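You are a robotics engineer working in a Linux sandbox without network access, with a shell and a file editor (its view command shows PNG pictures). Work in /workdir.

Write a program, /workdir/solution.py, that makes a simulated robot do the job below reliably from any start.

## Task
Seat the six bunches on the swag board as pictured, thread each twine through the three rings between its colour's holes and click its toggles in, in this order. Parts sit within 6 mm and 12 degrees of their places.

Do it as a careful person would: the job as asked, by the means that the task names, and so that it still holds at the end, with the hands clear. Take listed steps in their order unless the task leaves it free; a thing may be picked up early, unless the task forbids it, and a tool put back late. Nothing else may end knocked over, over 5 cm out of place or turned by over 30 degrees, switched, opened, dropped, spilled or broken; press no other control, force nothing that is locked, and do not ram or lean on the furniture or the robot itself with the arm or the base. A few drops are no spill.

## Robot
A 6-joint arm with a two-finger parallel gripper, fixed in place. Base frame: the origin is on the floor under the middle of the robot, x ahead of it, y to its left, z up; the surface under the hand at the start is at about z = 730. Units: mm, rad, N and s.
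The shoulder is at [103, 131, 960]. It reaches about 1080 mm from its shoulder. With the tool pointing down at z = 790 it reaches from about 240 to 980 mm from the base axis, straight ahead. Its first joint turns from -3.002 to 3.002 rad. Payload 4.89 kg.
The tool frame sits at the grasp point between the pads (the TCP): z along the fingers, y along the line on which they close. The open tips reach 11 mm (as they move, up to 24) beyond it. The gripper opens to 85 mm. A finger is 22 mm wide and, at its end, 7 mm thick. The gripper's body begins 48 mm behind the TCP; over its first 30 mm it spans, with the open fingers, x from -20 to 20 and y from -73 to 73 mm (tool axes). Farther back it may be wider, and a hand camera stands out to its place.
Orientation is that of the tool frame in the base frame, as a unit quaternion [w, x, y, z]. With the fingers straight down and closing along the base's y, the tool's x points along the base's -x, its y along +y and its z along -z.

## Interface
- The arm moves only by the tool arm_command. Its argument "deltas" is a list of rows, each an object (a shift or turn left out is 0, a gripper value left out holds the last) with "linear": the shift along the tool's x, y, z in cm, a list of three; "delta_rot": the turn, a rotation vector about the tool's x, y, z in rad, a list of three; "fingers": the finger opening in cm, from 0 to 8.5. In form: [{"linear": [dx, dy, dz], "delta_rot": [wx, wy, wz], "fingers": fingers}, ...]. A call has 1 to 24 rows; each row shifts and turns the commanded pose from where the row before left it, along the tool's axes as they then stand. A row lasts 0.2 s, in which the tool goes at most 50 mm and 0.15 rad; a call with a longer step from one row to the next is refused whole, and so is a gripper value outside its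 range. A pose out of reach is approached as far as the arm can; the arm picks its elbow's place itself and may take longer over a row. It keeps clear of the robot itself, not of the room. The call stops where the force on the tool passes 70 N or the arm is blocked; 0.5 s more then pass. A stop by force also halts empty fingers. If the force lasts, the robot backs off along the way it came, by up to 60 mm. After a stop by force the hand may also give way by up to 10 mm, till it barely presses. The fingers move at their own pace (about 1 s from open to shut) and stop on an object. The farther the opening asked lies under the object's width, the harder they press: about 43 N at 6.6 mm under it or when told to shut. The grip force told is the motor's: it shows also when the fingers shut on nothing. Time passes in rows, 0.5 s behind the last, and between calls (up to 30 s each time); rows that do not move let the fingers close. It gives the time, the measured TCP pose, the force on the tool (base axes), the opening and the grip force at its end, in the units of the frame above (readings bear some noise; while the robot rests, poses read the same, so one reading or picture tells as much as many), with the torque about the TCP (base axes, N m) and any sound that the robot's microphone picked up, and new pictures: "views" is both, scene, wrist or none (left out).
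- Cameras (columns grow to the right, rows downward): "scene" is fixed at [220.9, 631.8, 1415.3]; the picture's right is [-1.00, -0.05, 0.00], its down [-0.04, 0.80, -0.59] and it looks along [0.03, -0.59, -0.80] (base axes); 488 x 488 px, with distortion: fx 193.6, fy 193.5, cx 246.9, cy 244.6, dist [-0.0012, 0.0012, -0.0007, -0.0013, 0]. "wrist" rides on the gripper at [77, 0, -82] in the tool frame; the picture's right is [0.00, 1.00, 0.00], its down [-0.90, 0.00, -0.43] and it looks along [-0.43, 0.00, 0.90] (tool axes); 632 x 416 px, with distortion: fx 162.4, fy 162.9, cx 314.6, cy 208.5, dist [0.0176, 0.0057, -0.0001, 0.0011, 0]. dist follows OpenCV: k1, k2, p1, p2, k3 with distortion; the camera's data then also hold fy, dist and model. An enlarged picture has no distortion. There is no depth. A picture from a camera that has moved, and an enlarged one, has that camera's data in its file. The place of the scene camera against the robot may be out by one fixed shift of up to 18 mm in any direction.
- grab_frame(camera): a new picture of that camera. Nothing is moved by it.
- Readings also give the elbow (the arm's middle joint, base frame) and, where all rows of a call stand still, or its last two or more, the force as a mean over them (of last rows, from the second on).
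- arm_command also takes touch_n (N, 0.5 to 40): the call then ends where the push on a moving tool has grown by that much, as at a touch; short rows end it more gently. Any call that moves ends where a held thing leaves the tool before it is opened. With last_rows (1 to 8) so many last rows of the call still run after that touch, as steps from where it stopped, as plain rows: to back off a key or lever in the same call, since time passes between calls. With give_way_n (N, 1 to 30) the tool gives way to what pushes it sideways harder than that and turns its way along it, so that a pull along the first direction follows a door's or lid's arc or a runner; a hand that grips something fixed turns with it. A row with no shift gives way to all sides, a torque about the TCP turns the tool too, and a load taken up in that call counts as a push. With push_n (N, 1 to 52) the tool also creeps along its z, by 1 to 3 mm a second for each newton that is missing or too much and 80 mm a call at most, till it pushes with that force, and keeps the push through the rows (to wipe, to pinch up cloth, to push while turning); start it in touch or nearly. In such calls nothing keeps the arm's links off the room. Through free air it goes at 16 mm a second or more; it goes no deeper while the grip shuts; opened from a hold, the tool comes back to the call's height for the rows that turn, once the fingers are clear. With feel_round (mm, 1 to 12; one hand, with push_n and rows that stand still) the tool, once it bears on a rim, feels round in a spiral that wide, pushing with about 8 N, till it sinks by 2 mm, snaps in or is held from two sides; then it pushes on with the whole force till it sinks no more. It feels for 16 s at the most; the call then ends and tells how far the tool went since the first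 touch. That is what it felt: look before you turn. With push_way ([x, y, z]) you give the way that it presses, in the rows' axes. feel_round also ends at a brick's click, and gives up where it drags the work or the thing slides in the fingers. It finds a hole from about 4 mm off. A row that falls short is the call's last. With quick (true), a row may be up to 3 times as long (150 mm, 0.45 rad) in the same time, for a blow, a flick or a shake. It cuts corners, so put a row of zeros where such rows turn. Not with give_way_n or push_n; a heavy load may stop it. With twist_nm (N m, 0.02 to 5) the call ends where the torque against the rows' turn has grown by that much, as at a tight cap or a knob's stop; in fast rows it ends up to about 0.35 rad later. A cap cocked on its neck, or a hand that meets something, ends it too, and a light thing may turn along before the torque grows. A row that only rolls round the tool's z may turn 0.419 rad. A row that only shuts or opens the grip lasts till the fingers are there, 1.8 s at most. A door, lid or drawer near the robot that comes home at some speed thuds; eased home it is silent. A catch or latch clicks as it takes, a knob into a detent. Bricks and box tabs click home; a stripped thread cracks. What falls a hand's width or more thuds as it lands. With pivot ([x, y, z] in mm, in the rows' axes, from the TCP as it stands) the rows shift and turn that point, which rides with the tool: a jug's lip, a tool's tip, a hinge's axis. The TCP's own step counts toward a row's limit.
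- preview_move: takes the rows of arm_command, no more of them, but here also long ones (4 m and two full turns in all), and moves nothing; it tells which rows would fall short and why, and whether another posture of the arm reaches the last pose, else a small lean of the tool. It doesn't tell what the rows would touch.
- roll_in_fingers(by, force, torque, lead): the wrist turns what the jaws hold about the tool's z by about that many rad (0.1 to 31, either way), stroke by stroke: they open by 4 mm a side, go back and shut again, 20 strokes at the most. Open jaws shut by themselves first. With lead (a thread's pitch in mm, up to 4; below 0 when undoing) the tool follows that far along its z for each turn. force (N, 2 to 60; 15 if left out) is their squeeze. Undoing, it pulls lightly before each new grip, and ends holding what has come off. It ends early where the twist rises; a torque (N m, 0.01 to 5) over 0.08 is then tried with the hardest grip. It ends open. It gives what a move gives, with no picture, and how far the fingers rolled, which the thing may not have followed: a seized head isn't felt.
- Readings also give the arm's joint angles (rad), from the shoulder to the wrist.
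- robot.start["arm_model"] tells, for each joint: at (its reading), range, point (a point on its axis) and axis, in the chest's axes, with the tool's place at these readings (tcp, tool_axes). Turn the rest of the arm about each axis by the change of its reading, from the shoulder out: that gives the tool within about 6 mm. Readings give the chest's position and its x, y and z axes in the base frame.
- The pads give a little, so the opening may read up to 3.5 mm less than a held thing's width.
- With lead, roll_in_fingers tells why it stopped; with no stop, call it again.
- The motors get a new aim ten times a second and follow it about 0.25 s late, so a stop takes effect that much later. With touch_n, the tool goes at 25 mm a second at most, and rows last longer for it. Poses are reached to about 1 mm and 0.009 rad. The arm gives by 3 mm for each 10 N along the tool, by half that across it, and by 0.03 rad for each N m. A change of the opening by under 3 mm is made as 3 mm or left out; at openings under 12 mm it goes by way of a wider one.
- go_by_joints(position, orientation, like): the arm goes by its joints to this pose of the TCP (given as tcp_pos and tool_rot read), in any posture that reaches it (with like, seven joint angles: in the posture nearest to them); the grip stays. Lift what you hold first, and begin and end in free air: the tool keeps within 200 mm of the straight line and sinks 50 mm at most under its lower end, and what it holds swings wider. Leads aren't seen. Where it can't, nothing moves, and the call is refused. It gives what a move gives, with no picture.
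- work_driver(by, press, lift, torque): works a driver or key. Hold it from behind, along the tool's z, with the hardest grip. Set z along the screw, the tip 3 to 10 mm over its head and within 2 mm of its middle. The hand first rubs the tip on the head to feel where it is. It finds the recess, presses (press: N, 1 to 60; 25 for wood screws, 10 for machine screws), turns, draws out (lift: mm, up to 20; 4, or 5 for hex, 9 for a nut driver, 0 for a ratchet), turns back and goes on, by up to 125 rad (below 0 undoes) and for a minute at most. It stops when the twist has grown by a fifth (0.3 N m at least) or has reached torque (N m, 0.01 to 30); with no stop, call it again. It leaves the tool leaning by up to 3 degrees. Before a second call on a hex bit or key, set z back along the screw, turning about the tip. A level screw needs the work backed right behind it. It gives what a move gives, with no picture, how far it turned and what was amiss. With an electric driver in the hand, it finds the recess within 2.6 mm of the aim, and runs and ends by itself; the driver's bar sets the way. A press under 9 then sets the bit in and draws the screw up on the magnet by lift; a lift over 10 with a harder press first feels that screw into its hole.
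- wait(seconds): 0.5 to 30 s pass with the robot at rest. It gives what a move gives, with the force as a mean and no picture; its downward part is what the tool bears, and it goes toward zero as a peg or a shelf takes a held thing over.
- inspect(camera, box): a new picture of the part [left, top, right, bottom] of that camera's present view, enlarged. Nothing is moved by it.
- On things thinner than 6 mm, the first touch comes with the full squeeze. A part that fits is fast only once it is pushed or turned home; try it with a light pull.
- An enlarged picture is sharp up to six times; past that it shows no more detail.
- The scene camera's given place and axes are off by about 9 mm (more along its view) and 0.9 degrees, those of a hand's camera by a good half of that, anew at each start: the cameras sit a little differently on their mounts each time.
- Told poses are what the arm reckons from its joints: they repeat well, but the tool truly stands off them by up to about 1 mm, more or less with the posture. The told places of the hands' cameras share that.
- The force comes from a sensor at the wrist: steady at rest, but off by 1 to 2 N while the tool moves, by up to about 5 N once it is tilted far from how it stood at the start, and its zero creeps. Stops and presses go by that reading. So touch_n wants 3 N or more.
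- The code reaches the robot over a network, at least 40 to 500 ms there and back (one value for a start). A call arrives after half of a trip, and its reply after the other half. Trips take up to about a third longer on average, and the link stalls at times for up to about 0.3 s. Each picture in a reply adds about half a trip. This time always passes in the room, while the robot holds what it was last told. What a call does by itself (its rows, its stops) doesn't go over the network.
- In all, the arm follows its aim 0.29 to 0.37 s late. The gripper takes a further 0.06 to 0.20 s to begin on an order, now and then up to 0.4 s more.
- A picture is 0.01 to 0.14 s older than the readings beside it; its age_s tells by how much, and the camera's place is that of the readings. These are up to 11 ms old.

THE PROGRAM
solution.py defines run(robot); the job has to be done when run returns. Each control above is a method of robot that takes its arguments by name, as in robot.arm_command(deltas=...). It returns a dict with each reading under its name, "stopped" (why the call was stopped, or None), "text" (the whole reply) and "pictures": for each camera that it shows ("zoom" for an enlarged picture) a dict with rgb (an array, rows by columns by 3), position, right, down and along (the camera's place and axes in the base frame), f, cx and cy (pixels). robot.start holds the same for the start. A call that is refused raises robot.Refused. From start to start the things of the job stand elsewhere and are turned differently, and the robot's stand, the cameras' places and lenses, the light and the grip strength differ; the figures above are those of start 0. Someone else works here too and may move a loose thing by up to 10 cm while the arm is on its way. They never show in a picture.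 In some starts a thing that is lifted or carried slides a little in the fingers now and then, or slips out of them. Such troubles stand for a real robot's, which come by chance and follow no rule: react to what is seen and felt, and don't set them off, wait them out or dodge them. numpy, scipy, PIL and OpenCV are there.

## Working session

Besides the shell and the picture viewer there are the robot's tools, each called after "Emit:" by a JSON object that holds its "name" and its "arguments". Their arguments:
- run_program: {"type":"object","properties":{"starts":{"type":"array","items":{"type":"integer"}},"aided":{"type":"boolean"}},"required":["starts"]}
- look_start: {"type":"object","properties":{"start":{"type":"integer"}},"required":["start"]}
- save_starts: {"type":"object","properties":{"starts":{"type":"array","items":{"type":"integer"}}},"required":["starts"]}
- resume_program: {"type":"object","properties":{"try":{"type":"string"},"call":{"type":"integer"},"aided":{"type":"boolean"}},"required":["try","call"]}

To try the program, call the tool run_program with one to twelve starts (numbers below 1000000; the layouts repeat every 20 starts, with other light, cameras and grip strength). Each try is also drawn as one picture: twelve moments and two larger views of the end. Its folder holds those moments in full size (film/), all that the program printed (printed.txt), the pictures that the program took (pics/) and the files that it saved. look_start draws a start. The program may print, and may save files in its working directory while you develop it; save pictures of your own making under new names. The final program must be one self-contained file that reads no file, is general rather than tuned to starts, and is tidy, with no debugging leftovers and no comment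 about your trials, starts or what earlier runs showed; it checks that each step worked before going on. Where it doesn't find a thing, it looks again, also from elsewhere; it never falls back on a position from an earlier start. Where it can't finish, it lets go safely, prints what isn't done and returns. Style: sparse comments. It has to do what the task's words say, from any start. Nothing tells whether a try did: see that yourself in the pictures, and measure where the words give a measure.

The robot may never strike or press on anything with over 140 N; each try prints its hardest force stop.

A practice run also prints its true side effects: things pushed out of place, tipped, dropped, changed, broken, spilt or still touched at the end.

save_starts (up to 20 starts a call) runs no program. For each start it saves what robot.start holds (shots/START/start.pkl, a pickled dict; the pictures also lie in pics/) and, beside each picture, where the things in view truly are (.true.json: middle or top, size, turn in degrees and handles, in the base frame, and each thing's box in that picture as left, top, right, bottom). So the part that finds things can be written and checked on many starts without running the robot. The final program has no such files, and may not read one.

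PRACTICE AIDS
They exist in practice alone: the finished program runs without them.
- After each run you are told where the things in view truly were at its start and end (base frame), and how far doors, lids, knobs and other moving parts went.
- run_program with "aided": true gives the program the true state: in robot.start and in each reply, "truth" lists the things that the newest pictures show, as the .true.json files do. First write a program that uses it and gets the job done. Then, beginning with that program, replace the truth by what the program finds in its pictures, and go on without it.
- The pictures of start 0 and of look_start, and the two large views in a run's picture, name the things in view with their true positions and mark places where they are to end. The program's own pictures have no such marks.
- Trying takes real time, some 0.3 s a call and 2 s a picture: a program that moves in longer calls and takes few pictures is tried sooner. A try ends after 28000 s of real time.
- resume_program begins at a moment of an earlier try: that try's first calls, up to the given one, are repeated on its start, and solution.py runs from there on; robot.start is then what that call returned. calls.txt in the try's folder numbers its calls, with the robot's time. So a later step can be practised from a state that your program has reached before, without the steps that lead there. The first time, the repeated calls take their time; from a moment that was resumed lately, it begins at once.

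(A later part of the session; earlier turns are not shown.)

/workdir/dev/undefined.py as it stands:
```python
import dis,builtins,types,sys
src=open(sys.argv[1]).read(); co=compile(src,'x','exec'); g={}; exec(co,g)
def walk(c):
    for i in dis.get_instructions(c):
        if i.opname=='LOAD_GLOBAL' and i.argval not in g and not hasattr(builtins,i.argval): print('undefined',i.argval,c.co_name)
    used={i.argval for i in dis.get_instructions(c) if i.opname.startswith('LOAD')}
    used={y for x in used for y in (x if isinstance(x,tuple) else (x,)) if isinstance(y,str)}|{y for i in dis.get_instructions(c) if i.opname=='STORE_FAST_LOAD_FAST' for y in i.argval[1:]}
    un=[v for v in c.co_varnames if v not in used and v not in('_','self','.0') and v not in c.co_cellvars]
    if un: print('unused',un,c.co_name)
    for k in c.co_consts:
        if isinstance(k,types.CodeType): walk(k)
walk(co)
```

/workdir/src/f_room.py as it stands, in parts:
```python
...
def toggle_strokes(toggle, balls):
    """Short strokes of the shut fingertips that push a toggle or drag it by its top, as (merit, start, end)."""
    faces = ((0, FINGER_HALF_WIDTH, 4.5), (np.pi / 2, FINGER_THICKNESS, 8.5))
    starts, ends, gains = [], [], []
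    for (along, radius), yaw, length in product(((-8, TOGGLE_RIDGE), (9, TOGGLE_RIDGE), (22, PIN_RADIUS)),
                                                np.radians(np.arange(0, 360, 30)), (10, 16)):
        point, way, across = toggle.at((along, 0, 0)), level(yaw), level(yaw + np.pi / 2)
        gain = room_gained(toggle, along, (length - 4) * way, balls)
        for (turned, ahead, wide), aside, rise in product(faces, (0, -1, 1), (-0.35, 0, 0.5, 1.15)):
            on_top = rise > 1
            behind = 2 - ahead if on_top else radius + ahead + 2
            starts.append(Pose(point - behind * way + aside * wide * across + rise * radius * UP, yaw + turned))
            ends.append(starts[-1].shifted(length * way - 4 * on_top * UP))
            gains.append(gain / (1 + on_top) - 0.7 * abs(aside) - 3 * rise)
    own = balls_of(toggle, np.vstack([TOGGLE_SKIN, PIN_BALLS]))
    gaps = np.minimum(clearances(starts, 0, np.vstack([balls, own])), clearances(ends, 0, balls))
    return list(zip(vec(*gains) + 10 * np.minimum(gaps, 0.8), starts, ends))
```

```bash
cd /workdir && grep -E '^[^#]|STOP' runs/039_start41/log.txt | dev/f | grep -v -E 'best_grip = None|fetch| tow| nudge' | cut -c1-130 | head -40; echo '["036_start41","thread","red",["teal","white","red","green","purple","black"],[-153,127,6.5]]' > dev/args.json
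```

```text
>> #0 thread red
<< #5 mt = [-176.1 125.9 6.5] r0 p0.0 y-84.5 s0.95 | red e [ 0.6 0. -0.5] 4 90
#14 move [-166.2 121.5 11.1] [0. 0. 0.] err [ 0.3 -0.3 1.5] F [-0.4 -0.6 1.7] o 0.0 STOP row 10: touch 1066.8
<< #21 mt = [-176.7 125.7 6.5] r0 p0.0 y-84.9 s0.99 | red e [-0.8 0.5 -0.5] 4 90
#30 move [-168.4 133.7 11.1] [0. 0. 0.] err [0. 0.1 1.7] F [-0.5 -0.1 2.2] o 0.0 STOP row 10: touch 1108.2
<< #37 mt = [-169.1 125.8 6.5] r0 p0.0 y-85.2 s0.99 | red e [-0.3 0.6 0.5] 4 90
#40 move [-163.4 116.9 11.1] [90. 0. 0.] err [-0.4 0.1 1.2] F [-0.6 0.1 1.6] o 0.0 STOP row 10: touch 1140.9
<< #47 mt = [-169.1 125.7 6.5] r0 p0.0 y-85.4 s0.99 | red e [-0.3 0.5 0.5] 4 90
#50 move [-163.3 116.7 11.1] [90. 0. 0.] err [0.4 0.1 1.2] F [-0.5 -0.4 1.6] o 0.0 STOP row 10: touch 1175.3
<< #57 mt = [-169.4 125.5 6.5] r0 p0.0 y-86.1 s0.99 | red e [-0.7 0.3 0.5] 4 90
#60 move [-159.8 116.5 11.1] [0. 0. 0.] err [-0.4 0.6 1.2] F [-0.6 -0.3 1.8] o 0.0 STOP row 10: touch 1205.2
<< #67 mt = [-163.1 125.8 6.5] r0 p0.0 y-86.9 s1.00 | red e [-0.1 0.6 -0.5] 3 90
#70 move [-157.6 116.8 11.1] [90. 0. 0.] err [ 0.1 -0.4 3. ] F [-0.7 0.1 1.6] o 0.0 STOP row 10: touch 1236.9
<< #78 mt = [-163.5 125.9 6.5] r0 p0.0 y-87.8 s0.99 | red e [ 0.2 -0. -0.5] 2 90
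#81 move [-154.2 116.9 11.1] [0. 0. 0.] err [-0.5 -0.2 2.9] F [-0.6 -0.2 2.2] o 0.0 STOP row 10: touch 1268.8
<< #88 mt = [-162.1 125.7 6.5] r0 p0.0 y-86.8 s0.98 | red e [ 0.3 -0.2 -0.5] 3 90
#91 move [-152.6 116.7 11.1] [0. 0. 0.] err [ 0.2 -0.1 1.5] F [-0.4 0.1 1.7] o 0.0 STOP row 10: touch 1296.8
<< #98 mt = [-161.7 125.7 6.5] r0 p0.0 y-87.7 s0.99 | red e [-0.1 0.5 -0.5] 3 90
#102 move [-156.3 125.2 11.1] [90. 0. 0.] err [0.1 0.3 1.2] F [-1.1 0.4 1.6] o 0.0 STOP row 10: touch 1326.1
<< #110 mt = [-161.6 125.8 6.5] r0 p0.0 y-87.5 s0.98 | red e [-0. 0.6 0.5] 3 90
#114 move [-156.2 125.3 11.1] [90. 0. 0.] err [0. 0.2 1.1] F [-0.8 0.2 2.1] o 0.0 STOP row 10: touch 1362.2
<< #122 mt = [-156.6 125.9 6.5] r0 p0.0 y-86.4 s1.00 | red e [ 0.1 0.1 -1.5] 172 88
<< #123 best_grip = [Pose([-156.5 113.9 2.5],[-86.4 -0. -8. ]), body, 20.00]
<< #127 take = Hold([-11.8 0. -4.4],-0)
>> #128 lay 1 Hold([-11.8 0. -4.4],-0) -141.00
<< #137 mt = [-142.6 159.7 22.5] r0 p0.0 y-1.1 s0.98 | red e [-0.9 -0.6 0.5] -91 90
>> #138 feed 1 [-142.6 159.7 22.5] r0 p0.0 y-1.1 s0.98 Pose([-153.1 160. 18.8],[-1.1 0. 0. ]) [-95. 128. 17.8] r0 p0.0 y90.0 s0.00
<< #142 take = Hold([10.5 -0. -3.4],-0)
<< #151 mt = [-103.4 127. 10.4] r-6 p23.6 y4.4 s0.97 | red e [-0.1 -0.3 0.2] -57 113
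>> #151 draw 1 [-103.4 127. 10.4] r-6 p23.6 y4.4 s0.97 [-95. 128. 17.8] r0 p0.0 y90.0 s0.00
<< #152 best_grip = [Pose([-76.5 130.6 16.5],[11. 0.4 14.6]), pin, 12.00]
<< #156 take = Hold([-26.1 -0. 6.5],-24)
>> #158 lay 1 Hold([-26.1 -0. 6.5],-24) -51.00
<< #170 mt = [-56.1 159.1 22.5] r0 p0.0 y48.8 s0.99 | red e [-0.7 -0.4 0.5] -42 90
>> #176 survey
END [('willow', ([-275.3, 75. , 18. ]), -1, 0), ('bud', ([-186.2, 74.8, 18. ]), 0, 0), ('berry', ([-95.7, 74.6, 18. ]), -1, 0), ('
DONE
```

Emit:
{"name": "resume_program", "arguments": {"try": "036_start41", "call": 343, "aided": true}}

```text
start 41: the program ran to its end; ended at 873 s after 150 calls; force stops 0; side effects: none; picture: runs/040_start41/film.png
truly, at the start (base frame, mm): ringed willow bunch middle [610.0, -507.0, 759.0], turned 45.0 degrees; ringed bud bunch middle [759.0, -359.0, 759.0], turned 45.0 degrees; ringed berry bunch middle [462.0, -656.0, 759.0], turned 45.0 degrees; ringed fern bunch middle [833.0, -284.0, 759.0], turned 45.0 degrees; ringed heather bunch middle [536.0, -582.0, 759.0], turned 45.0 degrees; ringed eucalyptus bunch middle [684.0, -433.0, 759.0], turned 45.0 degrees; red twine middle [322.0, -661.0, 743.0]; blue twine middle [838.0, -145.0, 743.0]; blue toggle middle [951.0, -227.0, 747.0], turned 45.0 degrees; blue toggle middle [920.0, -258.0, 747.0], turned 45.0 degrees
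truly, at the end (base frame, mm): ringed willow bunch middle [332.0, -544.0, 759.0], turned 44.0 degrees; ringed bud bunch middle [395.0, -480.0, 759.0], turned 45.0 degrees; ringed berry bunch middle [459.0, -417.0, 759.0], turned 45.0 degrees; ringed fern bunch middle [594.0, -282.0, 759.0], turned 45.0 degrees; ringed heather bunch middle [657.0, -219.0, 759.0], turned 44.0 degrees; ringed eucalyptus bunch middle [721.0, -156.0, 759.0], turned 45.0 degrees; red toggle middle [404.0, -774.0, 747.0], turned 42.0 degrees; blue twine middle [838.0, -145.0, 743.0]; blue toggle middle [952.0, -227.0, 747.0], turned 45.0 degrees; blue toggle middle [920.0, -258.0, 747.0], turned 45.0 degrees; swag board middle [580.0, -403.0, 743.0], turned 45.0 degrees; swag leaflet middle [948.0, -595.0, 863.0], turned -129.0 degrees
```

```bash
cd /workdir && grep -E '^[^#]|STOP' runs/040_start41/log.txt | dev/f | grep -v -E 'best_grip = None|fetch| tow' | cut -c1-130 | head -40
```

```text
>> #0 thread red
<< #4 mt = [-153.5 127. 6.5] r0 p0.0 y-49.7 s0.93 | red e [-0.5 0. 0.5] 40 90
>> #10 nudge 1 [-153.5 127. 6.5] r0 p0.0 y-49.7 s0.93
#13 move [-150.9 128.6 11.1] [510. 0. 0.] err [-0.5 -0.1 1.3] F [-0.4 0.1 1.2] o 0.0 STOP row 10: touch 582.2
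<< #21 mt = [-153.5 127. 6.5] r0 p0.0 y-50.2 s0.98 | red e [-0.6 0. 0.5] 40 90
>> #27 nudge 1 [-153.5 127. 6.5] r0 p0.0 y-50.2 s0.98
#30 move [-150.8 128.6 11.1] [510. 0. 0.] err [-0.1 -0.2 1.1] F [-0.6 -0.1 1.3] o 0.0 STOP row 10: touch 624.7
<< #38 mt = [-153.2 126.9 6.5] r0 p0.0 y-50.5 s0.97 | red e [-0.3 -0. 0.5] 40 90
>> #38 nudge 1 [-153.2 126.9 6.5] r0 p0.0 y-50.5 s0.97
#41 move [-158.3 128.1 11.1] [360. 0. 0.] err [ 0.5 -0.6 1.2] F [-1. -0.1 1. ] o 0.0 STOP row 10: touch 655.1
<< #48 mt = [-153.5 127. 6.5] r0 p0.0 y-51.2 s0.95 | red e [-0.6 0. 0.5] 40 90
>> #48 nudge 1 [-153.5 127. 6.5] r0 p0.0 y-51.2 s0.95
#52 move [-150.7 128.7 11.1] [510. 0. 0.] err [-0.2 0.1 1.1] F [-0.5 -0.5 1.4] o 0.0 STOP row 10: touch 683.2
<< #60 mt = [-153.4 126.9 6.5] r0 p0.0 y-49.6 s0.97 | red e [-0.4 -0. 0.5] 40 90
>> #60 nudge 1 [-153.4 126.9 6.5] r0 p0.0 y-49.6 s0.97
#63 move [-158.6 128. 11.1] [360. 0. 0.] err [ 0.3 -0.6 1.2] F [-0.6 -0.6 1.2] o 0.0 STOP row 10: touch 717.0
<< #70 mt = [-153.6 127. 6.5] r0 p0.0 y-50.2 s0.97 | red e [-0.6 0.1 0.5] 40 90
>> #70 nudge 1 [-153.6 127. 6.5] r0 p0.0 y-50.2 s0.97
#73 move [-156.2 128.8 11.1] [390. 0. 0.] err [-0.3 -0.4 1.4] F [-0.6 -0.1 0.8] o 0.0 STOP row 10: touch 744.5
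<< #80 mt = [-153.3 126.8 6.5] r0 p0.0 y-50.3 s0.97 | red e [-0.4 -0.1 0.5] 40 90
>> #80 nudge 1 [-153.3 126.8 6.5] r0 p0.0 y-50.3 s0.97
<< #90 mt = [-159.4 122.2 6.5] r0 p0.0 y-51.1 s0.96 | red e [-0.2 0.2 0.5] -141 90
<< #91 best_grip = [Pose([-158.7 120.9 4.1],[-51.1 -12. -8. ]), body, 20.00]
<< #95 take = Hold([-1.4 -0. -0.7],-12)
>> #96 lay 1 Hold([-1.4 -0. -0.7],-12) -141.00
<< #105 mt = [-142.1 158.9 22.5] r0 p0.0 y-0.3 s0.98 | red e [-0.3 0. 0.5] -90 90
>> #106 feed 1 [-142.1 158.9 22.5] r0 p0.0 y-0.3 s0.98 Pose([-152.6 158.9 18.8],[-0.3 0. 0. ]) [-95. 128. 17.8] r0 p0.0 y90.0 s0.0
<< #110 take = Hold([10.4 0. -3.6],0)
<< #119 mt = [-104.1 125.9 10. ] r-5 p20.2 y5.0 s0.97 | red e [-0.7 0.1 -0.4] -133 110
>> #119 draw 1 [-104.1 125.9 10. ] r-5 p20.2 y5.0 s0.97 [-95. 128. 17.8] r0 p0.0 y90.0 s0.00
<< #120 best_grip = [Pose([-77.3 131.1 15.1],[17.2 -0.5 29.8]), pin, 12.00]
<< #124 take = Hold([-26.9 0. 6.5],-24)
>> #126 lay 1 Hold([-26.9 0. 6.5],-24) -51.00
#132 move [-35.6 179. 18.2] [ 56. -24. 0.] err [ 0.3 -0.3 0.7] F [-1.8 -1.2 2.1] o 5.5 STOP row 3: touch 851.2
<< #138 mt = [-53. 156.9 22.5] r0 p0.0 y53.0 s0.99 | red e [-0. -0.3 0.5] 143 90
>> #144 survey
END [('willow', ([-275.3, 75. , 18. ]), -1, 0), ('bud', ([-185.5, 75.5, 18. ]), 0, 0), ('berry', ([-95.7, 74.6, 18. ]), 0, 0), ('f
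DONE
```

```bash
cd /workdir && sed -i 's/gains.append(gain \/ (1 + on_top) - /gains.append(gain \/ (1 + 2 * on_top) - /' src/f_room.py && echo 7 > dev/seed && dev/mk inj && cat src/[a-h]_*.py > /tmp/all.py && python3 dev/undefined.py /tmp/all.py; awk 'length>120' /tmp/all.py; sed -n '/^def room_gained/,$p' src/f_room.py
```

```text
def room_gained(toggle, along, shift, balls):
    """About how much farther from the rails and the balls a toggle gets when it is shifted at a point of its length."""
    def room(line):
        rails = [box_distance(line[:, :2], vec(u0, v0), vec(u1, v1)) for u0, u1, v0, v1, _ in RAILS]
        others = (np.linalg.norm(balls[:, :3] - line[:, None], axis=2) - balls[:, 3]).min(1)
        return min(np.min(rails), 25) + np.minimum(others, 40).mean()

    stations = vec(-14, 4, 23)
    before = toggle.middle + np.outer(stations, toggle.axis)
    swing = np.outer((stations - along) * (along - 3) / 500, shift - shift @ toggle.axis * toggle.axis)
    return 3 * (room(before + (shift + swing) / 3) - room(before))


def toggle_strokes(toggle, balls):
    """Short strokes of the shut fingertips that push a toggle or drag it by its top, as (merit, start, end)."""
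    faces = ((0, FINGER_HALF_WIDTH, 4.5), (np.pi / 2, FINGER_THICKNESS, 8.5))
    starts, ends, gains = [], [], []
    for (along, radius), yaw, length in product(((-8, TOGGLE_RIDGE), (9, TOGGLE_RIDGE), (22, PIN_RADIUS)),
                                                np.radians(np.arange(0, 360, 30)), (10, 16)):
        point, way, across = toggle.at((along, 0, 0)), level(yaw), level(yaw + np.pi / 2)
        gain = room_gained(toggle, along, (length - 4) * way, balls)
        for (turned, ahead, wide), aside, rise in product(faces, (0, -1, 1), (-0.35, 0, 0.5, 1.15)):
            on_top = rise > 1
            behind = 2 - ahead if on_top else radius + ahead + 2
            starts.append(Pose(point - behind * way + aside * wide * across + rise * radius * UP, yaw + turned))
            ends.append(starts[-1].shifted(length * way - 4 * on_top * UP))
            gains.append(gain / (1 + 2 * on_top) - 0.7 * abs(aside) - 3 * rise)
    own = balls_of(toggle, np.vstack([TOGGLE_SKIN, PIN_BALLS]))
    gaps = np.minimum(clearances(starts, 0, np.vstack([balls, own])), clearances(ends, 0, balls))
    return list(zip(vec(*gains) + 10 * np.minimum(gaps, 0.8), starts, ends))
```

Emit:
{"name": "run_program", "arguments": {"starts": [45,46,47,48,49,50,51,52], "aided": true}}

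```text
start 45: the program ran to its end; ended at 1114 s after 630 calls; force stops 0; side effects: none; picture: runs/041_start45/film.png
truly, at the start (base frame, mm): ringed willow bunch middle [504.0, -472.0, 759.0], turned 45.0 degrees; ringed bud bunch middle [652.0, -324.0, 759.0], turned 45.0 degrees; ringed berry bunch middle [355.0, -621.0, 759.0], turned 45.0 degrees; ringed fern bunch middle [727.0, -249.0, 759.0], turned 45.0 degrees; ringed heather bunch middle [430.0, -546.0, 759.0], turned 45.0 degrees; ringed eucalyptus bunch middle [578.0, -398.0, 759.0], turned 45.0 degrees; red twine middle [216.0, -626.0, 743.0]; red toggle middle [298.0, -739.0, 747.0], turned 45.0 degrees; red toggle middle [329.0, -708.0, 747.0], turned 45.0 degrees; blue twine middle [732.0, -110.0, 743.0]; blue toggle middle [845.0, -192.0, 747.0], turned 45.0 degrees; blue toggle middle [814.0, -223.0, 747.0], turned 45.0 degrees; swag board middle [474.0, -368.0, 743.0], turned 45.0 degrees
truly, at the end (base frame, mm): ringed willow bunch middle [226.0, -509.0, 759.0], turned 44.0 degrees; ringed bud bunch middle [289.0, -445.0, 759.0], turned 45.0 degrees; ringed berry bunch middle [353.0, -382.0, 759.0], turned 45.0 degrees; ringed fern bunch middle [487.0, -247.0, 759.0], turned 45.0 degrees; ringed heather bunch middle [552.0, -183.0, 759.0], turned 45.0 degrees; ringed eucalyptus bunch middle [615.0, -120.0, 759.0], turned 45.0 degrees; red twine middle [227.0, -433.0, 756.0]; red toggle middle [118.0, -499.0, 767.0], turned 175.0 degrees; red toggle middle [341.0, -275.0, 767.0], turned 173.0 degrees; blue twine middle [539.0, -123.0, 756.0]; blue toggle middle [605.0, -11.0, 767.0], turned -133.0 degrees; blue toggle middle [381.0, -235.0, 767.0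], turned -80.0 degrees; swag board middle [474.0, -368.0, 743.0], turned 45.0 degrees
Done: six bunches seated, two twines threaded, four toggles in.

start 46: the program ran to its end; ended at 2169 s after 1320 calls; force stops 0; side effects: none; picture: runs/041_start46/film.png
truly, at the start (base frame, mm): ringed willow bunch middle [539.0, -437.0, 759.0], turned 45.0 degrees; ringed bud bunch middle [688.0, -288.0, 759.0], turned 45.0 degrees; ringed berry bunch middle [391.0, -585.0, 759.0], turned 45.0 degrees; ringed fern bunch middle [762.0, -214.0, 759.0], turned 45.0 degrees; ringed heather bunch middle [465.0, -511.0, 759.0], turned 45.0 degrees; ringed eucalyptus bunch middle [614.0, -363.0, 759.0], turned 45.0 degrees; red twine middle [251.0, -590.0, 743.0]; red toggle middle [333.0, -704.0, 747.0], turned 45.0 degrees; red toggle middle [364.0, -673.0, 747.0], turned 45.0 degrees; blue twine middle [767.0, -74.0, 743.0]; blue toggle middle [881.0, -157.0, 747.0], turned 45.0 degrees; blue toggle middle [850.0, -188.0, 747.0], turned 45.0 degrees
truly, at the end (base frame, mm): ringed willow bunch middle [262.0, -473.0, 759.0], turned 45.0 degrees; ringed bud bunch middle [325.0, -409.0, 759.0], turned 45.0 degrees; ringed berry bunch middle [389.0, -345.0, 759.0], turned 45.0 degrees; ringed fern bunch middle [524.0, -212.0, 759.0], turned 46.0 degrees; ringed heather bunch middle [587.0, -147.0, 759.0], turned 45.0 degrees; ringed eucalyptus bunch middle [650.0, -84.0, 759.0], turned 45.0 degrees; red twine middle [255.0, -397.0, 755.0]; red toggle middle [153.0, -464.0, 767.0], turned -154.0 degrees; red toggle middle [377.0, -240.0, 767.0], turned -129.0 degrees; blue twine middle [577.0, -85.0, 756.0]; blue toggle middle [641.0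, 24.0, 767.0], turned -134.0 degrees; blue toggle middle [417.0, -200.0, 767.0], turned -19.0 degrees; swag board middle [509.0, -332.0, 743.0], turned 45.0 degrees
Done: six bunches seated, two twines threaded, four toggles in.

start 47: the program ran to its end; ended at 1085 s after 716 calls; force stops 0; side effects: none; picture: runs/041_start47/film.png
truly, at the start (base frame, mm): ringed willow bunch middle [504.0, -472.0, 759.0], turned 45.0 degrees; ringed bud bunch middle [652.0, -324.0, 759.0], turned 45.0 degrees; ringed berry bunch middle [355.0, -621.0, 759.0], turned 45.0 degrees; ringed fern bunch middle [727.0, -249.0, 759.0], turned 45.0 degrees; ringed heather bunch middle [430.0, -546.0, 759.0], turned 45.0 degrees; ringed eucalyptus bunch middle [578.0, -398.0, 759.0], turned 45.0 degrees; red twine middle [216.0, -626.0, 743.0]; red toggle middle [298.0, -739.0, 747.0], turned 45.0 degrees; red toggle middle [329.0, -708.0, 747.0], turned 45.0 degrees; blue twine middle [732.0, -110.0, 743.0]; blue toggle middle [845.0, -192.0, 747.0], turned 45.0 degrees; blue toggle middle [814.0, -223.0, 747.0], turned 45.0 degrees
truly, at the end (base frame, mm): ringed willow bunch middle [226.0, -508.0, 759.0], turned 45.0 degrees; ringed bud bunch middle [290.0, -444.0, 759.0], turned 45.0 degrees; ringed berry bunch middle [351.0, -379.0, 759.0], turned 45.0 degrees; ringed fern bunch middle [489.0, -247.0, 759.0], turned 45.0 degrees; ringed heather bunch middle [550.0, -182.0, 759.0], turned 45.0 degrees; ringed eucalyptus bunch middle [615.0, -119.0, 759.0], turned 45.0 degrees; red twine middle [223.0, -432.0, 757.0]; red toggle middle [117.0, -499.0, 767.0], turned 174.0 degrees; red toggle middle [342.0, -275.0, 767.0], turned 169.0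 degrees; blue twine middle [542.0, -116.0, 755.0]; blue toggle middle [605.0, -11.0, 767.0], turned -134.0 degrees; blue toggle middle [381.0, -235.0, 767.0], turned -140.0 degrees; swag board middle [474.0, -368.0, 743.0], turned 45.0 degrees
Done: six bunches seated, two twines threaded, four toggles in.

start 48: the program ran to its end; ended at 1224 s after 816 calls; force stops 0; side effects: none; picture: runs/041_start48/film.png
truly, at the start (base frame, mm): ringed willow bunch middle [575.0, -543.0, 759.0], turned 45.0 degrees; ringed bud bunch middle [723.0, -394.0, 759.0], turned 45.0 degrees; ringed berry bunch middle [426.0, -691.0, 759.0], turned 45.0 degrees; ringed fern bunch middle [816.0, -317.0, 759.0], turned 51.0 degrees; ringed heather bunch middle [501.0, -617.0, 759.0], turned 45.0 degrees; ringed eucalyptus bunch middle [649.0, -468.0, 759.0], turned 45.0 degrees; red twine middle [287.0, -696.0, 743.0]; red toggle middle [369.0, -810.0, 747.0], turned 45.0 degrees; red toggle middle [400.0, -779.0, 747.0], turned 45.0 degrees; blue twine middle [803.0, -180.0, 743.0]; blue toggle middle [916.0, -262.0, 747.0], turned 45.0 degrees; blue toggle middle [885.0, -293.0, 747.0], turned 45.0 degrees; swag board middle [545.0, -438.0, 743.0], turned 45.0 degrees
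truly, at the end (base frame, mm): ringed willow bunch middle [296.0, -580.0, 759.0], turned 45.0 degrees; ringed bud bunch middle [360.0, -516.0, 759.0], turned 45.0 degrees; ringed berry bunch middle [424.0, -452.0, 759.0], turned 45.0 degrees; ringed fern bunch middle [559.0, -317.0, 759.0], turned 45.0 degrees; ringed heather bunch middle [619.0, -252.0, 759.0], turned 45.0 degrees; ringed eucalyptus bunch middle [686.0, -191.0, 759.0], turned 45.0 degrees; red twine middle [294.0, -506.0, 754.0]; red toggle middle [188.0, -570.0, 766.0], turned -165.0 degrees; red toggle middle [412.0, -346.0, 767.0], turned -130.0 degrees; blue twine middle [612.0, -191.0, 756.0]; blue toggle middle [676.0, -82.0, 767.0], turned -131.0 degrees; blue toggle middle [452.0, -306.0, 767.0], turned -46.0 degrees; swag board middle [545.0, -438.0, 743.0], turned 45.0 degrees; swag leaflet middle [880.0, -641.0, 863.0], turned -119.0 degrees
Done: six bunches seated, two twines threaded, four toggles in.

start 49: the program ran to its end; ended at 864 s after 593 calls; force stops 0; side effects: none; picture: runs/041_start49/film.png
truly, at the start (base frame, mm): ringed willow bunch middle [610.0, -507.0, 759.0], turned 45.0 degrees; ringed bud bunch middle [759.0, -359.0, 759.0], turned 45.0 degrees; ringed berry bunch middle [462.0, -656.0, 759.0], turned 45.0 degrees; ringed fern bunch middle [833.0, -284.0, 759.0], turned 45.0 degrees; ringed heather bunch middle [536.0, -582.0, 759.0], turned 45.0 degrees; ringed eucalyptus bunch middle [684.0, -433.0, 759.0], turned 45.0 degrees; red twine middle [322.0, -661.0, 743.0]; red toggle middle [404.0, -774.0, 747.0], turned 45.0 degrees; red toggle middle [435.0, -743.0, 747.0], turned 45.0 degrees; blue twine middle [838.0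, -145.0, 743.0]; blue toggle middle [951.0, -227.0, 747.0], turned 45.0 degrees; blue toggle middle [920.0, -258.0, 747.0], turned 45.0 degrees; swag board middle [580.0, -403.0, 743.0], turned 45.0 degrees
truly, at the end (base frame, mm): ringed willow bunch middle [332.0, -543.0, 759.0], turned 45.0 degrees; ringed bud bunch middle [396.0, -480.0, 759.0], turned 45.0 degrees; ringed berry bunch middle [459.0, -416.0, 759.0], turned 45.0 degrees; ringed fern bunch middle [594.0, -282.0, 759.0], turned 45.0 degrees; ringed heather bunch middle [655.0, -216.0, 759.0], turned 45.0 degrees; ringed eucalyptus bunch middle [721.0, -155.0, 759.0], turned 45.0 degrees; red twine middle [335.0, -467.0, 756.0]; red toggle middle [448.0, -310.0, 767.0], turned 171.0 degrees; blue twine middle [647.0, -156.0, 756.0]; blue toggle middle [711.0, -46.0, 767.0], turned -135.0 degrees; blue toggle middle [487.0, -271.0, 767.0], turned -44.0 degrees; swag board middle [580.0, -403.0, 743.0], turned 45.0 degrees
Done: six bunches seated, two twines threaded, four toggles in.

start 50: the program ran to its end; ended at 953 s after 635 calls; force stops 0; side effects: none; picture: runs/041_start50/film.png
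truly, at the start (base frame, mm): ringed willow bunch middle [590.0, 72.0, 759.0], turned 90.0 degrees; ringed bud bunch middle [590.0, 282.0, 759.0], turned 90.0 degrees; ringed berry bunch middle [590.0, -138.0, 759.0], turned 90.0 degrees; ringed fern bunch middle [590.0, 388.0, 759.0], turned 90.0 degrees; ringed heather bunch middle [590.0, -32.0, 759.0], turned 90.0 degrees; ringed eucalyptus bunch middle [590.0, 178.0, 759.0], turned 90.0 degrees; red twine middle [495.0, -240.0, 743.0]; red toggle middle [633.0, -262.0, 747.0], turned 90.0 degrees; red toggle middle [633.0, -218.0, 747.0], turned 90.0 degrees; blue twine middle [495.0, 490.0, 743.0]; blue toggle middle [633.0, 512.0, 747.0], turned 90.0 degrees; blue toggle middle [633.0, 468.0, 747.0], turned 90.0 degrees; swag board middle [495.0, 125.0, 743.0], turned 90.0 degrees; swag leaflet middle [868.0, 55.0, 863.0], turned -91.0 degrees
truly, at the end (base frame, mm): ringed willow bunch middle [420.0, -149.0, 759.0], turned 90.0 degrees; ringed bud bunch middle [420.0, -60.0, 759.0], turned 90.0 degrees; ringed berry bunch middle [420.0, 30.0, 759.0], turned 90.0 degrees; ringed fern bunch middle [420.0, 220.0, 759.0], turned 90.0 degrees; ringed heather bunch middle [420.0, 310.0, 759.0], turned 90.0 degrees; ringed eucalyptus bunch middle [419.0, 400.0, 759.0], turned 90.0 degrees; red twine middle [369.0, -87.0, 756.0]; red toggle middle [336.0, -220.0, 767.0], turned -66.0 degrees; red toggle middle [336.0, 97.0, 767.0], turned -143.0 degrees; blue twine middle [367.0, 352.0, 755.0]; blue toggle middle [336.0, 470.0, 767.0], turned -88.0 degrees; blue toggle middle [336.0, 153.0, 767.0], turned -45.0 degrees; swag board middle [495.0, 125.0, 743.0], turned 90.0 degrees
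Done: six bunches seated, two twines threaded, four toggles in.

start 51: the program ran to its end; ended at 1206 s after 715 calls; force stops 0; side effects: none; picture: runs/041_start51/film.png
truly, at the start (base frame, mm): ringed willow bunch middle [433.0, -472.0, 759.0], turned 45.0 degrees; ringed bud bunch middle [582.0, -324.0, 759.0], turned 45.0 degrees; ringed berry bunch middle [285.0, -621.0, 759.0], turned 45.0 degrees; ringed fern bunch middle [656.0, -249.0, 759.0], turned 45.0 degrees; ringed heather bunch middle [359.0, -546.0, 759.0], turned 45.0 degrees; ringed eucalyptus bunch middle [508.0, -398.0, 759.0], turned 45.0 degrees; red twine middle [145.0, -626.0, 743.0]; red toggle middle [227.0, -739.0, 747.0], turned 45.0 degrees; red toggle middle [258.0, -708.0, 747.0], turned 45.0 degrees; blue twine middle [661.0, -110.0, 743.0]; blue toggle middle [775.0, -192.0, 747.0], turned 45.0 degrees; blue toggle middle [743.0, -223.0, 747.0], turned 45.0 degrees; swag board middle [403.0, -368.0, 743.0], turned 45.0 degrees
truly, at the end (base frame, mm): ringed willow bunch middle [155.0, -509.0, 759.0], turned 45.0 degrees; ringed bud bunch middle [219.0, -445.0, 759.0], turned 45.0 degrees; ringed berry bunch middle [282.0, -381.0, 759.0], turned 44.0 degrees; ringed fern bunch middle [417.0, -247.0, 759.0], turned 45.0 degrees; ringed heather bunch middle [477.0, -181.0, 759.0], turned 45.0 degrees; ringed eucalyptus bunch middle [544.0, -119.0, 759.0], turned 46.0 degrees; red twine middle [156.0, -435.0, 756.0]; red toggle middle [47.0, -499.0, 767.0], turned 150.0 degrees; red toggle middle [271.0, -275.0, 767.0], turned 170.0 degrees; blue twine middle [470.0, -120.0, 756.0]; blue toggle middle [535.0, -11.0, 767.0], turned -134.0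 degrees; blue toggle middle [310.0, -235.0, 767.0], turned 101.0 degrees; swag board middle [403.0, -368.0, 743.0], turned 45.0 degrees; swag leaflet middle [708.0, -589.0, 863.0], turned -133.0 degrees
Done: six bunches seated, two twines threaded, four toggles in.

start 52: the program ran to its end; ended at 763 s after 439 calls; force stops 0; side effects: none; picture: runs/041_start52/film.png
truly, at the start (base frame, mm): ringed willow bunch middle [575.0, -472.0, 759.0], turned 45.0 degrees; ringed bud bunch middle [723.0, -324.0, 759.0], turned 45.0 degrees; ringed berry bunch middle [426.0, -621.0, 759.0], turned 45.0 degrees; ringed fern bunch middle [797.0, -249.0, 759.0], turned 45.0 degrees; ringed heather bunch middle [500.0, -546.0, 759.0], turned 45.0 degrees; ringed eucalyptus bunch middle [649.0, -398.0, 759.0], turned 45.0 degrees; red twine middle [286.0, -626.0, 743.0]; red toggle middle [369.0, -739.0, 747.0], turned 45.0 degrees; red toggle middle [400.0, -708.0, 747.0], turned 45.0 degrees; blue twine middle [802.0, -110.0, 743.0]; blue toggle middle [916.0, -192.0, 747.0], turned 45.0 degrees; blue toggle middle [885.0, -223.0, 747.0], turned 45.0 degrees; swag board middle [544.0, -368.0, 743.0], turned 45.0 degrees
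truly, at the end (base frame, mm): ringed willow bunch middle [298.0, -507.0, 759.0], turned 44.0 degrees; ringed bud bunch middle [368.0, -437.0, 768.0], turned 20.0 degrees; ringed berry bunch middle [426.0, -380.0, 759.0], turned 45.0 degrees; ringed fern bunch middle [560.0, -246.0, 759.0], turned 45.0 degrees; ringed heather bunch middle [625.0, -182.0, 759.0], turned 45.0 degrees; ringed eucalyptus bunch middle [686.0, -116.0, 759.0], turned 45.0 degrees; red twine middle [272.0, -563.0, 744.0]; red toggle middle [370.0, -737.0, 747.0], turned 45.0 degrees; red toggle middle [347.0, -393.0, 747.0], turned 178.0 degrees; blue twine middle [805.0, -109.0, 743.0]; blue toggle middle [918.0, -191.0, 747.0], turned 45.0 degrees; blue toggle middle [887.0, -222.0, 747.0], turned 45.0 degrees; swag board middle [547.0, -366.0, 743.0], turned 45.0 degrees
Stopped: a red toggle was not found
Not done: thread the red twine; thread the blue twine; click in the outer red toggle; click in the inner red toggle; click in the inner blue toggle; click in the outer blue toggle
```

```bash
cd /workdir && dev/sm 041; grep -E '^[^#]|STOP' runs/041_start52/log.txt | dev/f | sed -n '/thread red/,$p' | cut -c1-170 | tail -60
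```

```text
041_start45: DONE | seats 7 feed 7 draw 6 fetch 0 tow 0 roll 0 line 0 ins 4 press 0 snap 4 miss 0 drop 3 lost 0 short 0 cannot 4 cpu 64
041_start46: DONE | seats 9 feed 8 draw 34 fetch 25 tow 36 roll 4 line 5 ins 5 press 0 snap 4 miss 2 drop 8 lost 0 short 3 cannot 8 cpu 299
041_start47: DONE | seats 8 feed 6 draw 12 fetch 0 tow 2 roll 0 line 1 ins 4 press 0 snap 4 miss 0 drop 6 lost 1 short 0 cannot 4 cpu 73
041_start48: DONE | seats 8 feed 9 draw 6 fetch 9 tow 2 roll 3 line 2 ins 4 press 1 snap 4 miss 0 drop 8 lost 0 short 2 cannot 2 cpu 90
041_start49: DONE | seats 6 feed 6 draw 6 fetch 0 tow 0 roll 0 line 0 ins 4 press 0 snap 4 miss 0 drop 1 lost 0 short 0 cannot 0 cpu 62
041_start50: DONE | seats 6 feed 7 draw 7 fetch 0 tow 1 roll 0 line 0 ins 4 press 1 snap 4 miss 0 drop 1 lost 0 short 2 cannot 3 cpu 66
041_start51: DONE | seats 8 feed 8 draw 6 fetch 3 tow 0 roll 2 line 0 ins 4 press 0 snap 4 miss 0 drop 6 lost 0 short 1 cannot 8 cpu 74
041_start52: FAILED ['thread the red twine', 'thread the blue twine', 'click in the outer red toggle', 'click in the inner red toggle', 'click in the inner blue toggle', 'click in the outer blue toggle'] | seats 9 feed 2 draw 14 fetch 0 tow 13 roll 1 line 0 ins 0 press 0 snap 0 miss 1 drop 5 lost 0 short 1 cannot 0 cpu 140
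>> #305 draw 1 [-203.6 124.5 10.5] r25 p20.1 y42.1 s0.98 [-185.6 128.3 17.4] r0 p-0.4 y90.0 s0.78
>> #305 tow 1 [-203.6 124.5 10.5] r25 p20.1 y42.1 s0.98 25.97
>> #305 tow 1 [-203.6 124.5 10.5] r25 p20.1 y42.1 s0.98 20
>> #305 nudge 1 [-203.6 124.5 10.5] r25 p20.1 y42.1 s0.98
<< #315 mt = [-201.1 123.7 8.2] r-29 p8.3 y36.2 s1.00 | red e [-0.6 1.2 0.2] 62 98
>> #315 draw 1 [-201.1 123.7 8.2] r-29 p8.3 y36.2 s1.00 [-185.6 128.3 17.4] r0 p-0.4 y90.0 s0.78
>> #315 nudge 1 [-201.1 123.7 8.2] r-29 p8.3 y36.2 s1.00
#318 move [-203.8 128.9 14.1] [330. 0. 0.] err [-0.2 -0.1 1.7] F [ 0.4 -0.8 1.5] o 0.0 STOP row 9: touch 508.9
<< #325 mt = [-200.9 123.3 6.5] r0 p0.0 y33.5 s1.00 | red e [-0.3 0.7 -2.1] 69 96
>> #325 draw 1 [-200.9 123.3 6.5] r0 p0.0 y33.5 s1.00 [-185.6 128.3 17.4] r0 p-0.4 y90.0 s0.78
>> #325 nudge 1 [-200.9 123.3 6.5] r0 p0.0 y33.5 s1.00
#328 move [-212.6 118.9 11.1] [450. 0. 0.] err [ 0.1 -0. 2.8] F [ 0.1 -0.7 1.5] o 0.0 STOP row 10: touch 532.7
<< #335 mt = [-201.2 123.4 7.5] r-1 p8.2 y34.7 s0.99 | red e [-0.7 0.8 -0.5] 69 96
>> #335 draw 1 [-201.2 123.4 7.5] r-1 p8.2 y34.7 s0.99 [-185.6 128.3 17.4] r0 p-0.4 y90.0 s0.78
>> #335 tow 1 [-201.2 123.4 7.5] r-1 p8.2 y34.7 s0.99 28.40
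>> #335 roll_over 1 [-201.2 123.4 7.5] r-1 p8.2 y34.7 s0.99 [-194.5 128. 8.6]
#339 move [-202.6 115.6 13.8] [ 90. -28. 0.] err [0.1 0.9 3.4] F [1.6 3.5 9.6] o 0.0 STOP None 555.9
<< #344 mt = [-199.9 121. 9.2] r-0 p11.9 y40.8 s0.97 | red e [0.3 1.6 1.5] 115 100
>> #344 draw 1 [-199.9 121. 9.2] r-0 p11.9 y40.8 s0.97 [-185.6 128.3 17.4] r0 p-0.4 y90.0 s0.78
>> #344 tow 1 [-199.9 121. 9.2] r-0 p11.9 y40.8 s0.97 29.69
>> #344 tow 1 [-199.9 121. 9.2] r-0 p11.9 y40.8 s0.97 20
>> #344 nudge 1 [-199.9 121. 9.2] r-0 p11.9 y40.8 s0.97
<< #354 mt = [-200.4 120.6 8.5] r0 p11.7 y40.6 s0.98 | red e [-0.1 1.2 0.8] 115 100
>> #354 draw 1 [-200.4 120.6 8.5] r0 p11.7 y40.6 s0.98 [-185.6 128.3 17.4] r0 p-0.4 y90.0 s0.78
>> #354 nudge 1 [-200.4 120.6 8.5] r0 p11.7 y40.6 s0.98
#357 move [-215.3 120. 11.5] [360. 0. 0.] err [-0.3 -0.4 1.4] F [ 0.4 -0.4 1.2] o 0.0 STOP row 10: touch 601.7
<< #364 mt = [-200.5 120.6 9.3] r-2 p11.9 y40.0 s0.97 | red e [-0.2 1.1 1.6] 114 99
>> #364 draw 1 [-200.5 120.6 9.3] r-2 p11.9 y40.0 s0.97 [-185.6 128.3 17.4] r0 p-0.4 y90.0 s0.78
>> #364 nudge 1 [-200.5 120.6 9.3] r-2 p11.9 y40.0 s0.97
<< #374 mt = [-200.4 120.7 8.9] r0 p10.6 y40.1 s0.97 | red e [-0.1 1.2 1.1] 115 99
>> #374 draw 1 [-200.4 120.7 8.9] r0 p10.6 y40.1 s0.97 [-185.6 128.3 17.4] r0 p-0.4 y90.0 s0.78
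>> #374 tow 1 [-200.4 120.7 8.9] r0 p10.6 y40.1 s0.97 29.22
>> #374 tow 1 [-200.4 120.7 8.9] r0 p10.6 y40.1 s0.97 20
>> #374 nudge 1 [-200.4 120.7 8.9] r0 p10.6 y40.1 s0.97
<< #384 mt = [-196.6 117.6 9.7] r1 p18.3 y44.7 s0.98 | red e [-0.2 0.4 0.4] 106 108
>> #384 draw 1 [-196.6 117.6 9.7] r1 p18.3 y44.7 s0.98 [-185.6 128.3 17.4] r0 p-0.4 y90.0 s0.78
>> #384 tow 1 [-196.6 117.6 9.7] r1 p18.3 y44.7 s0.98 33.04
>> #384 tow 1 [-196.6 117.6 9.7] r1 p18.3 y44.7 s0.98 20
>> #384 nudge 1 [-196.6 117.6 9.7] r1 p18.3 y44.7 s0.98
#387 move [-207. 112.3 11.8] [450. 0. 0.] err [-0.5 -0. 1.2] F [ 0.6 -1.3 0.3] o 0.0 STOP row 10: touch 676.8
<< #394 mt = [-197.4 120.1 9.2] r-22 p10.0 y48.0 s0.99 | red e [-0.4 1.1 0.4] 103 100
>> #394 draw 1 [-197.4 120.1 9.2] r-22 p10.0 y48.0 s0.99 [-185.6 128.3 17.4] r0 p-0.4 y90.0 s0.78
>> #394 tow 1 [-197.4 120.1 9.2] r-22 p10.0 y48.0 s0.99 32.23
>> #394 tow 1 [-197.4 120.1 9.2] r-22 p10.0 y48.0 s0.99 20
>> #394 nudge 1 [-197.4 120.1 9.2] r-22 p10.0 y48.0 s0.99
<< #404 mt = [-194.9 117.7 9.9] r22 p12.1 y56.6 s0.99 | red e [-0.5 1.2 1.2] 137 103
>> #404 draw 1 [-194.9 117.7 9.9] r22 p12.1 y56.6 s0.99 [-185.6 128.3 17.4] r0 p-0.4 y90.0 s0.78
<< #405 best_grip = [Pose([-185.1 133.4 12.2],[60. 24.6 15.6]), body, 20.00]
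<< #409 take = Hold([-18.3 -0. -5. ],12)
<< #414 mt = None
<< #418 mt = None
<< #420 mt = None
>> #420 survey 0.00
<< #426 mt = None
>> #426 survey 60.00
<< #432 mt = None
<< #434 mt = None
FAILED ['thread the red twine', 'thread the blue twine', 'click in the outer red toggle', 'click in the inner red toggle', 'click in the inner blue to
FRAME [542.69, -366.26, 741.37] 45.009190475178336 [2.6598, 0.8842, -2.339, 0.0003, 0.0023, -0.0007] cpu 140.47153765099998
END [('willow', ([-272.5, 73.5, 17.6]), -1, 0), ('bud', ([-173.5, 73.5, 26.6]), -25, 7), ('berry', ([-92.2, 72.8, 17.6]), 0, 0), ('fern', ([97.3, 72.8
```

```bash
cd /workdir && grep -E '^[^#]|STOP' runs/041_start52/log.txt | dev/f | sed -n '/thread red/,/#305 draw/p' | cut -c1-170 | tail -32; awk '/<< #409 take/,/<< #418/' runs/041_start52/log.txt | cut -c1-170; ls runs/041_start52/pics | tail -22 | tr '\n' ' '; cat dev/sh.py
```

```text
>> #216 thread red
>> #216 seat teal
<< #220 measure_bunch = [-275.3 127.9 17.8] r0 p-0.4 y89.8 s0.77 | willow err [-0.2 2.6 0.5] 0 0
>> #220 seat white
<< #224 measure_bunch = [-185.6 128.3 17.4] r0 p-0.4 y90.0 s0.78 | bud err [-0. 2.2 0.2] 0 0
>> #224 seat red
<< #228 measure_bunch = [-95.5 127.6 17.7] r0 p-0.8 y90.0 s0.75 | berry err [-0.5 3. 0.8] 0 0
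<< #232 mt = [-343.1 -134.3 6.5] r0 p0.0 y-89.5 s0.98 | red e [-0.5 1.9 0.9] 0 90
>> #233 feed 1 [-343.1 -134.3 6.5] r0 p0.0 y-89.5 s0.98 Pose([-343.2 -123.8 2.8],[270.5 0. 0. ]) [-275.3 127.9 17.8] r0 p-0.4 y89.8 s0.77
<< #237 take = Hold([ 9.8 -0. -2.8],0)
<< #246 mt = [-282.5 126.7 10.7] r-20 p22.1 y-2.9 s0.99 | red e [-0.8 1.3 0.7] 81 112
>> #246 draw 1 [-282.5 126.7 10.7] r-20 p22.1 y-2.9 s0.99 [-275.3 127.9 17.8] r0 p-0.4 y89.8 s0.77
<< #247 best_grip = [Pose([-255.3 126.2 14.5],[ 0.1 -1.7 7.4]), pin, 12.00]
<< #251 take = Hold([-27. 0. 4.5],-24)
>> #253 lay 1 Hold([-27. 0. 4.5],-24) -231.33
DROP at [-204.8 156.4 30.3] [ -0. -16.1 -0.1] work/g/thread/g/draw/g/lay
<< #264 mt = [-230.2 156.7 22.5] r0 p0.0 y9.1 s1.00 | red e [-0.6 1.2 0.9] 99 90
>> #271 feed 1 [-230.2 156.7 22.5] r0 p0.0 y9.1 s1.00 Pose([-240.6 155.1 18.8],[9.1 0. 0. ]) [-185.6 128.3 17.4] r0 p-0.4 y90.0 s0.78
<< #275 take = Hold([10.3 -0. -3.5],0)
<< #284 mt = [-194.8 126.8 10. ] r-5 p21.5 y11.5 s0.97 | red e [-0.9 1.1 1. ] 64 111
>> #284 draw 1 [-194.8 126.8 10. ] r-5 p21.5 y11.5 s0.97 [-185.6 128.3 17.4] r0 p-0.4 y90.0 s0.78
<< #285 best_grip = [Pose([-168.7 134.3 15.4],[20.7 -0.7 22.2]), pin, 12.00]
<< #291 take = None
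<< #295 mt = [-200.6 122.8 8.8] r-20 p11.3 y35.7 s1.00 | red e [-0.8 0.9 0. ] 92 100
>> #295 draw 1 [-200.6 122.8 8.8] r-20 p11.3 y35.7 s1.00 [-185.6 128.3 17.4] r0 p-0.4 y90.0 s0.78
>> #295 tow 1 [-200.6 122.8 8.8] r-20 p11.3 y35.7 s1.00 29.01
>> #295 tow 1 [-200.6 122.8 8.8] r-20 p11.3 y35.7 s1.00 20
>> #295 nudge 1 [-200.6 122.8 8.8] r-20 p11.3 y35.7 s1.00
<< #305 mt = [-203.6 124.5 10.5] r25 p20.1 y42.1 s0.98 | red e [-0.8 0.8 0.4] 26 109
>> #305 draw 1 [-203.6 124.5 10.5] r25 p20.1 y42.1 s0.98 [-185.6 128.3 17.4] r0 p-0.4 y90.0 s0.78
<< #409 take = Hold([-18.3  -0.   -5. ],12)
#410 move [-149.4  133.2   22.8] [60. 25. 16.] err [-0.2 -0.2  0.2] F [-2.  -0.6 -2.2] o 13.3  722.8
#411 fingers 17.8 17.9 0.0 F [-2.1 -0.7 -2.7]
#412 move [-149.4  118.2   50. ] [60. 24. 16.] err [-0.3 -0.3 -0.2] F [-1.4 -0.6 -2.5] o 17.9  725.6
#413 move [-151.5   42.4   72.9] [57.  0.  0.] err [-0.3  0.2 -0.2] F [0.9 0.2 0.2] o 25.8  728.0
#414 look v118 work/g/thread/find_toggle/g/measure_toggle/look_at
<< #414 measure_toggle = None
#415 move [-189.7   66.5  132.5] [90.  0.  0.] err [ 0.4 -0.5 -0.2] F [ 0.7 -1.3 -0.2] o 25.8  730.2
#416 look v119 work/g/thread/find_toggle/toggle_candidates/look_at
#417 move [-155.2   42.6   66. ] [57.  0.  0.] err [ 0.2  0.3 -0.2] F [ 0.4 -0.4  0.9] o 25.8  732.4
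#418 look v120 work/g/thread/find_toggle/g/measure_toggle/look_at
<< #418 measure_toggle = None
468_zoom.json 468_zoom.png 470_zoom.json 470_zoom.png 472_zoom.json 472_zoom.png 474_zoom.json 474_zoom.png 476_zoom.json 476_zoom.png 478_zoom.json 478_zoom.png 480_zoom.json 480_zoom.png 482_zoom.json 482_zoom.png 485_zoom.json 485_zoom.png 488_zoom.json 488_zoom.png 490_zoom.json 490_zoom.png import sys,cv2,numpy as np
# usage: sh.py run cols scale n n n
run=sys.argv[1]; cols=int(sys.argv[2]); scale=float(sys.argv[3])
ims=[]
for n in sys.argv[4:]:
    r=run
    if ':' in n: r,n=n.split(':')
    i=cv2.imread(f'/workdir/runs/{r}/v{int(n):03d}.jpg'); ims.append((n,i))
H=max(j.shape[0] for _,j in ims);Wd=max(j.shape[1] for _,j in ims)
out=[]
for n,i in ims:
    i=cv2.resize(cv2.copyMakeBorder(i,0,H-i.shape[0],0,Wd-i.shape[1],0),None,fx=scale,fy=scale,interpolation=cv2.INTER_AREA)
    cv2.putText(i,n,(3,14),0,0.5,(0,255,255),1,cv2.LINE_AA); out.append(i)
while len(out)%cols: out.append(np.zeros_like(out[0]))
cv2.imwrite('/workdir/pics/a.png',np.vstack([np.hstack(out[i:i+cols]) for i in range(0,len(out),cols)]))
```

```bash
cd /workdir && awk '/>> #284 draw/,/<< #295/' runs/041_start52/log.txt | cut -c1-190; awk '/<< #404 measure/,/<< #409 take/' runs/041_start52/log.txt | cut -c1-190; grep -E '^#(40[2-9]|41[0-9]|28[2-9]|29[0-5]) look' runs/041_start52/log.txt | awk '{print $1,$3}' | tr '\n' ' '
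```

```text
>> #284 draw 1 [-194.8  126.8   10. ] r-5 p21.5 y11.5 s0.97 [-185.6  128.3   17.4] r0 p-0.4 y90.0 s0.78
<< #285 best_grip = [Pose([-168.7  134.3   15.4],[20.7 -0.7 22.2]), pin, 12.00]
#286 move [-163.9  121.9   48. ] [21. -1. 22.] err [ 0.7 -0.7 -0.3] F [-0.5 -0.4 -1.1] o 11.8  431.3
#287 look v092 work/g/thread/g/draw/take_somehow/take_toggle/_take2/g/take
#288 move [-168.7  134.3   15.4] [21. -1. 22.] err [-0.4  0.5  0.6] F [-0.2 -0.9 -1.8] o 11.8  433.9
#289 fingers 0 0.0 20.9 F [-0.6 -0.4 -1.9]
#290 fingers 12.0 12.2 0.1 F [-0.3 -0.7 -1.8]
#291 move [-163.9  121.9   48. ] [21. -1. 22.] err [-0.2  0.2  0.3] F [-0.6  0.4 -2. ] o 12.2  438.2
<< #291 take = None
#292 move [-242.    68.3   66. ] [371.   0.   0.] err [-0.3 -0.  -0.8] F [ 0.7 -0.4 -0.6] o 25.8  440.4
#293 look v093 work/g/thread/find_toggle/g/measure_toggle/look_at
#294 move [-268.   157.1   66. ] [371.   0.   0.] err [ 0.2 -0.4  0.2] F [ 0.4 -1.   0.4] o 25.8  442.3
#295 look v094 work/g/thread/find_toggle/g/measure_toggle/look_at
<< #295 measure_toggle = [-200.6  122.8    8.8] r-20 p11.3 y35.7 s1.00 | red toggle err [-0.8  0.9  0. ] 92 100
<< #404 measure_toggle = [-194.9  117.7    9.9] r22 p12.1 y56.6 s0.99 | red toggle err [-0.5  1.2  1.2] 137 103
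>> #404 draw 1 [-194.9  117.7    9.9] r22 p12.1 y56.6 s0.99 [-185.6  128.3   17.4] r0 p-0.4 y90.0 s0.78
<< #404 best_grip = None
<< #405 best_grip = [Pose([-185.1  133.4   12.2],[60.  24.6 15.6]), body, 20.00]
#406 move [-176.4  128.4   48. ] [60. 25. 16.] err [ 0.1 -0.6 -0.2] F [-1.5 -0.4 -2.9] o 20.1  716.3
#407 look v117 work/g/thread/g/draw/take_somehow/take_toggle/_take2/g/take
#408 move [-185.1  133.4   12.2] [60. 25. 16.] err [ 0.4 -0.3  0.2] F [-1.6 -0.1 -2.1] o 20.1  718.9
#409 fingers 0 16.3 26.4 F [ 0.7  1.  -1.1]
<< #409 take = Hold([-18.3  -0.   -5. ],12)
#282 v090 #284 v091 #287 v092 #293 v093 #295 v094 #402 v115 #404 v116 #407 v117 #414 v118 #416 v119 #418 v120 
```

```bash
cd /workdir && python3 dev/sh.py 041_start52 3 0.62 90 92 94 116 117 118 119 120 121
```

```text
(no output)
```

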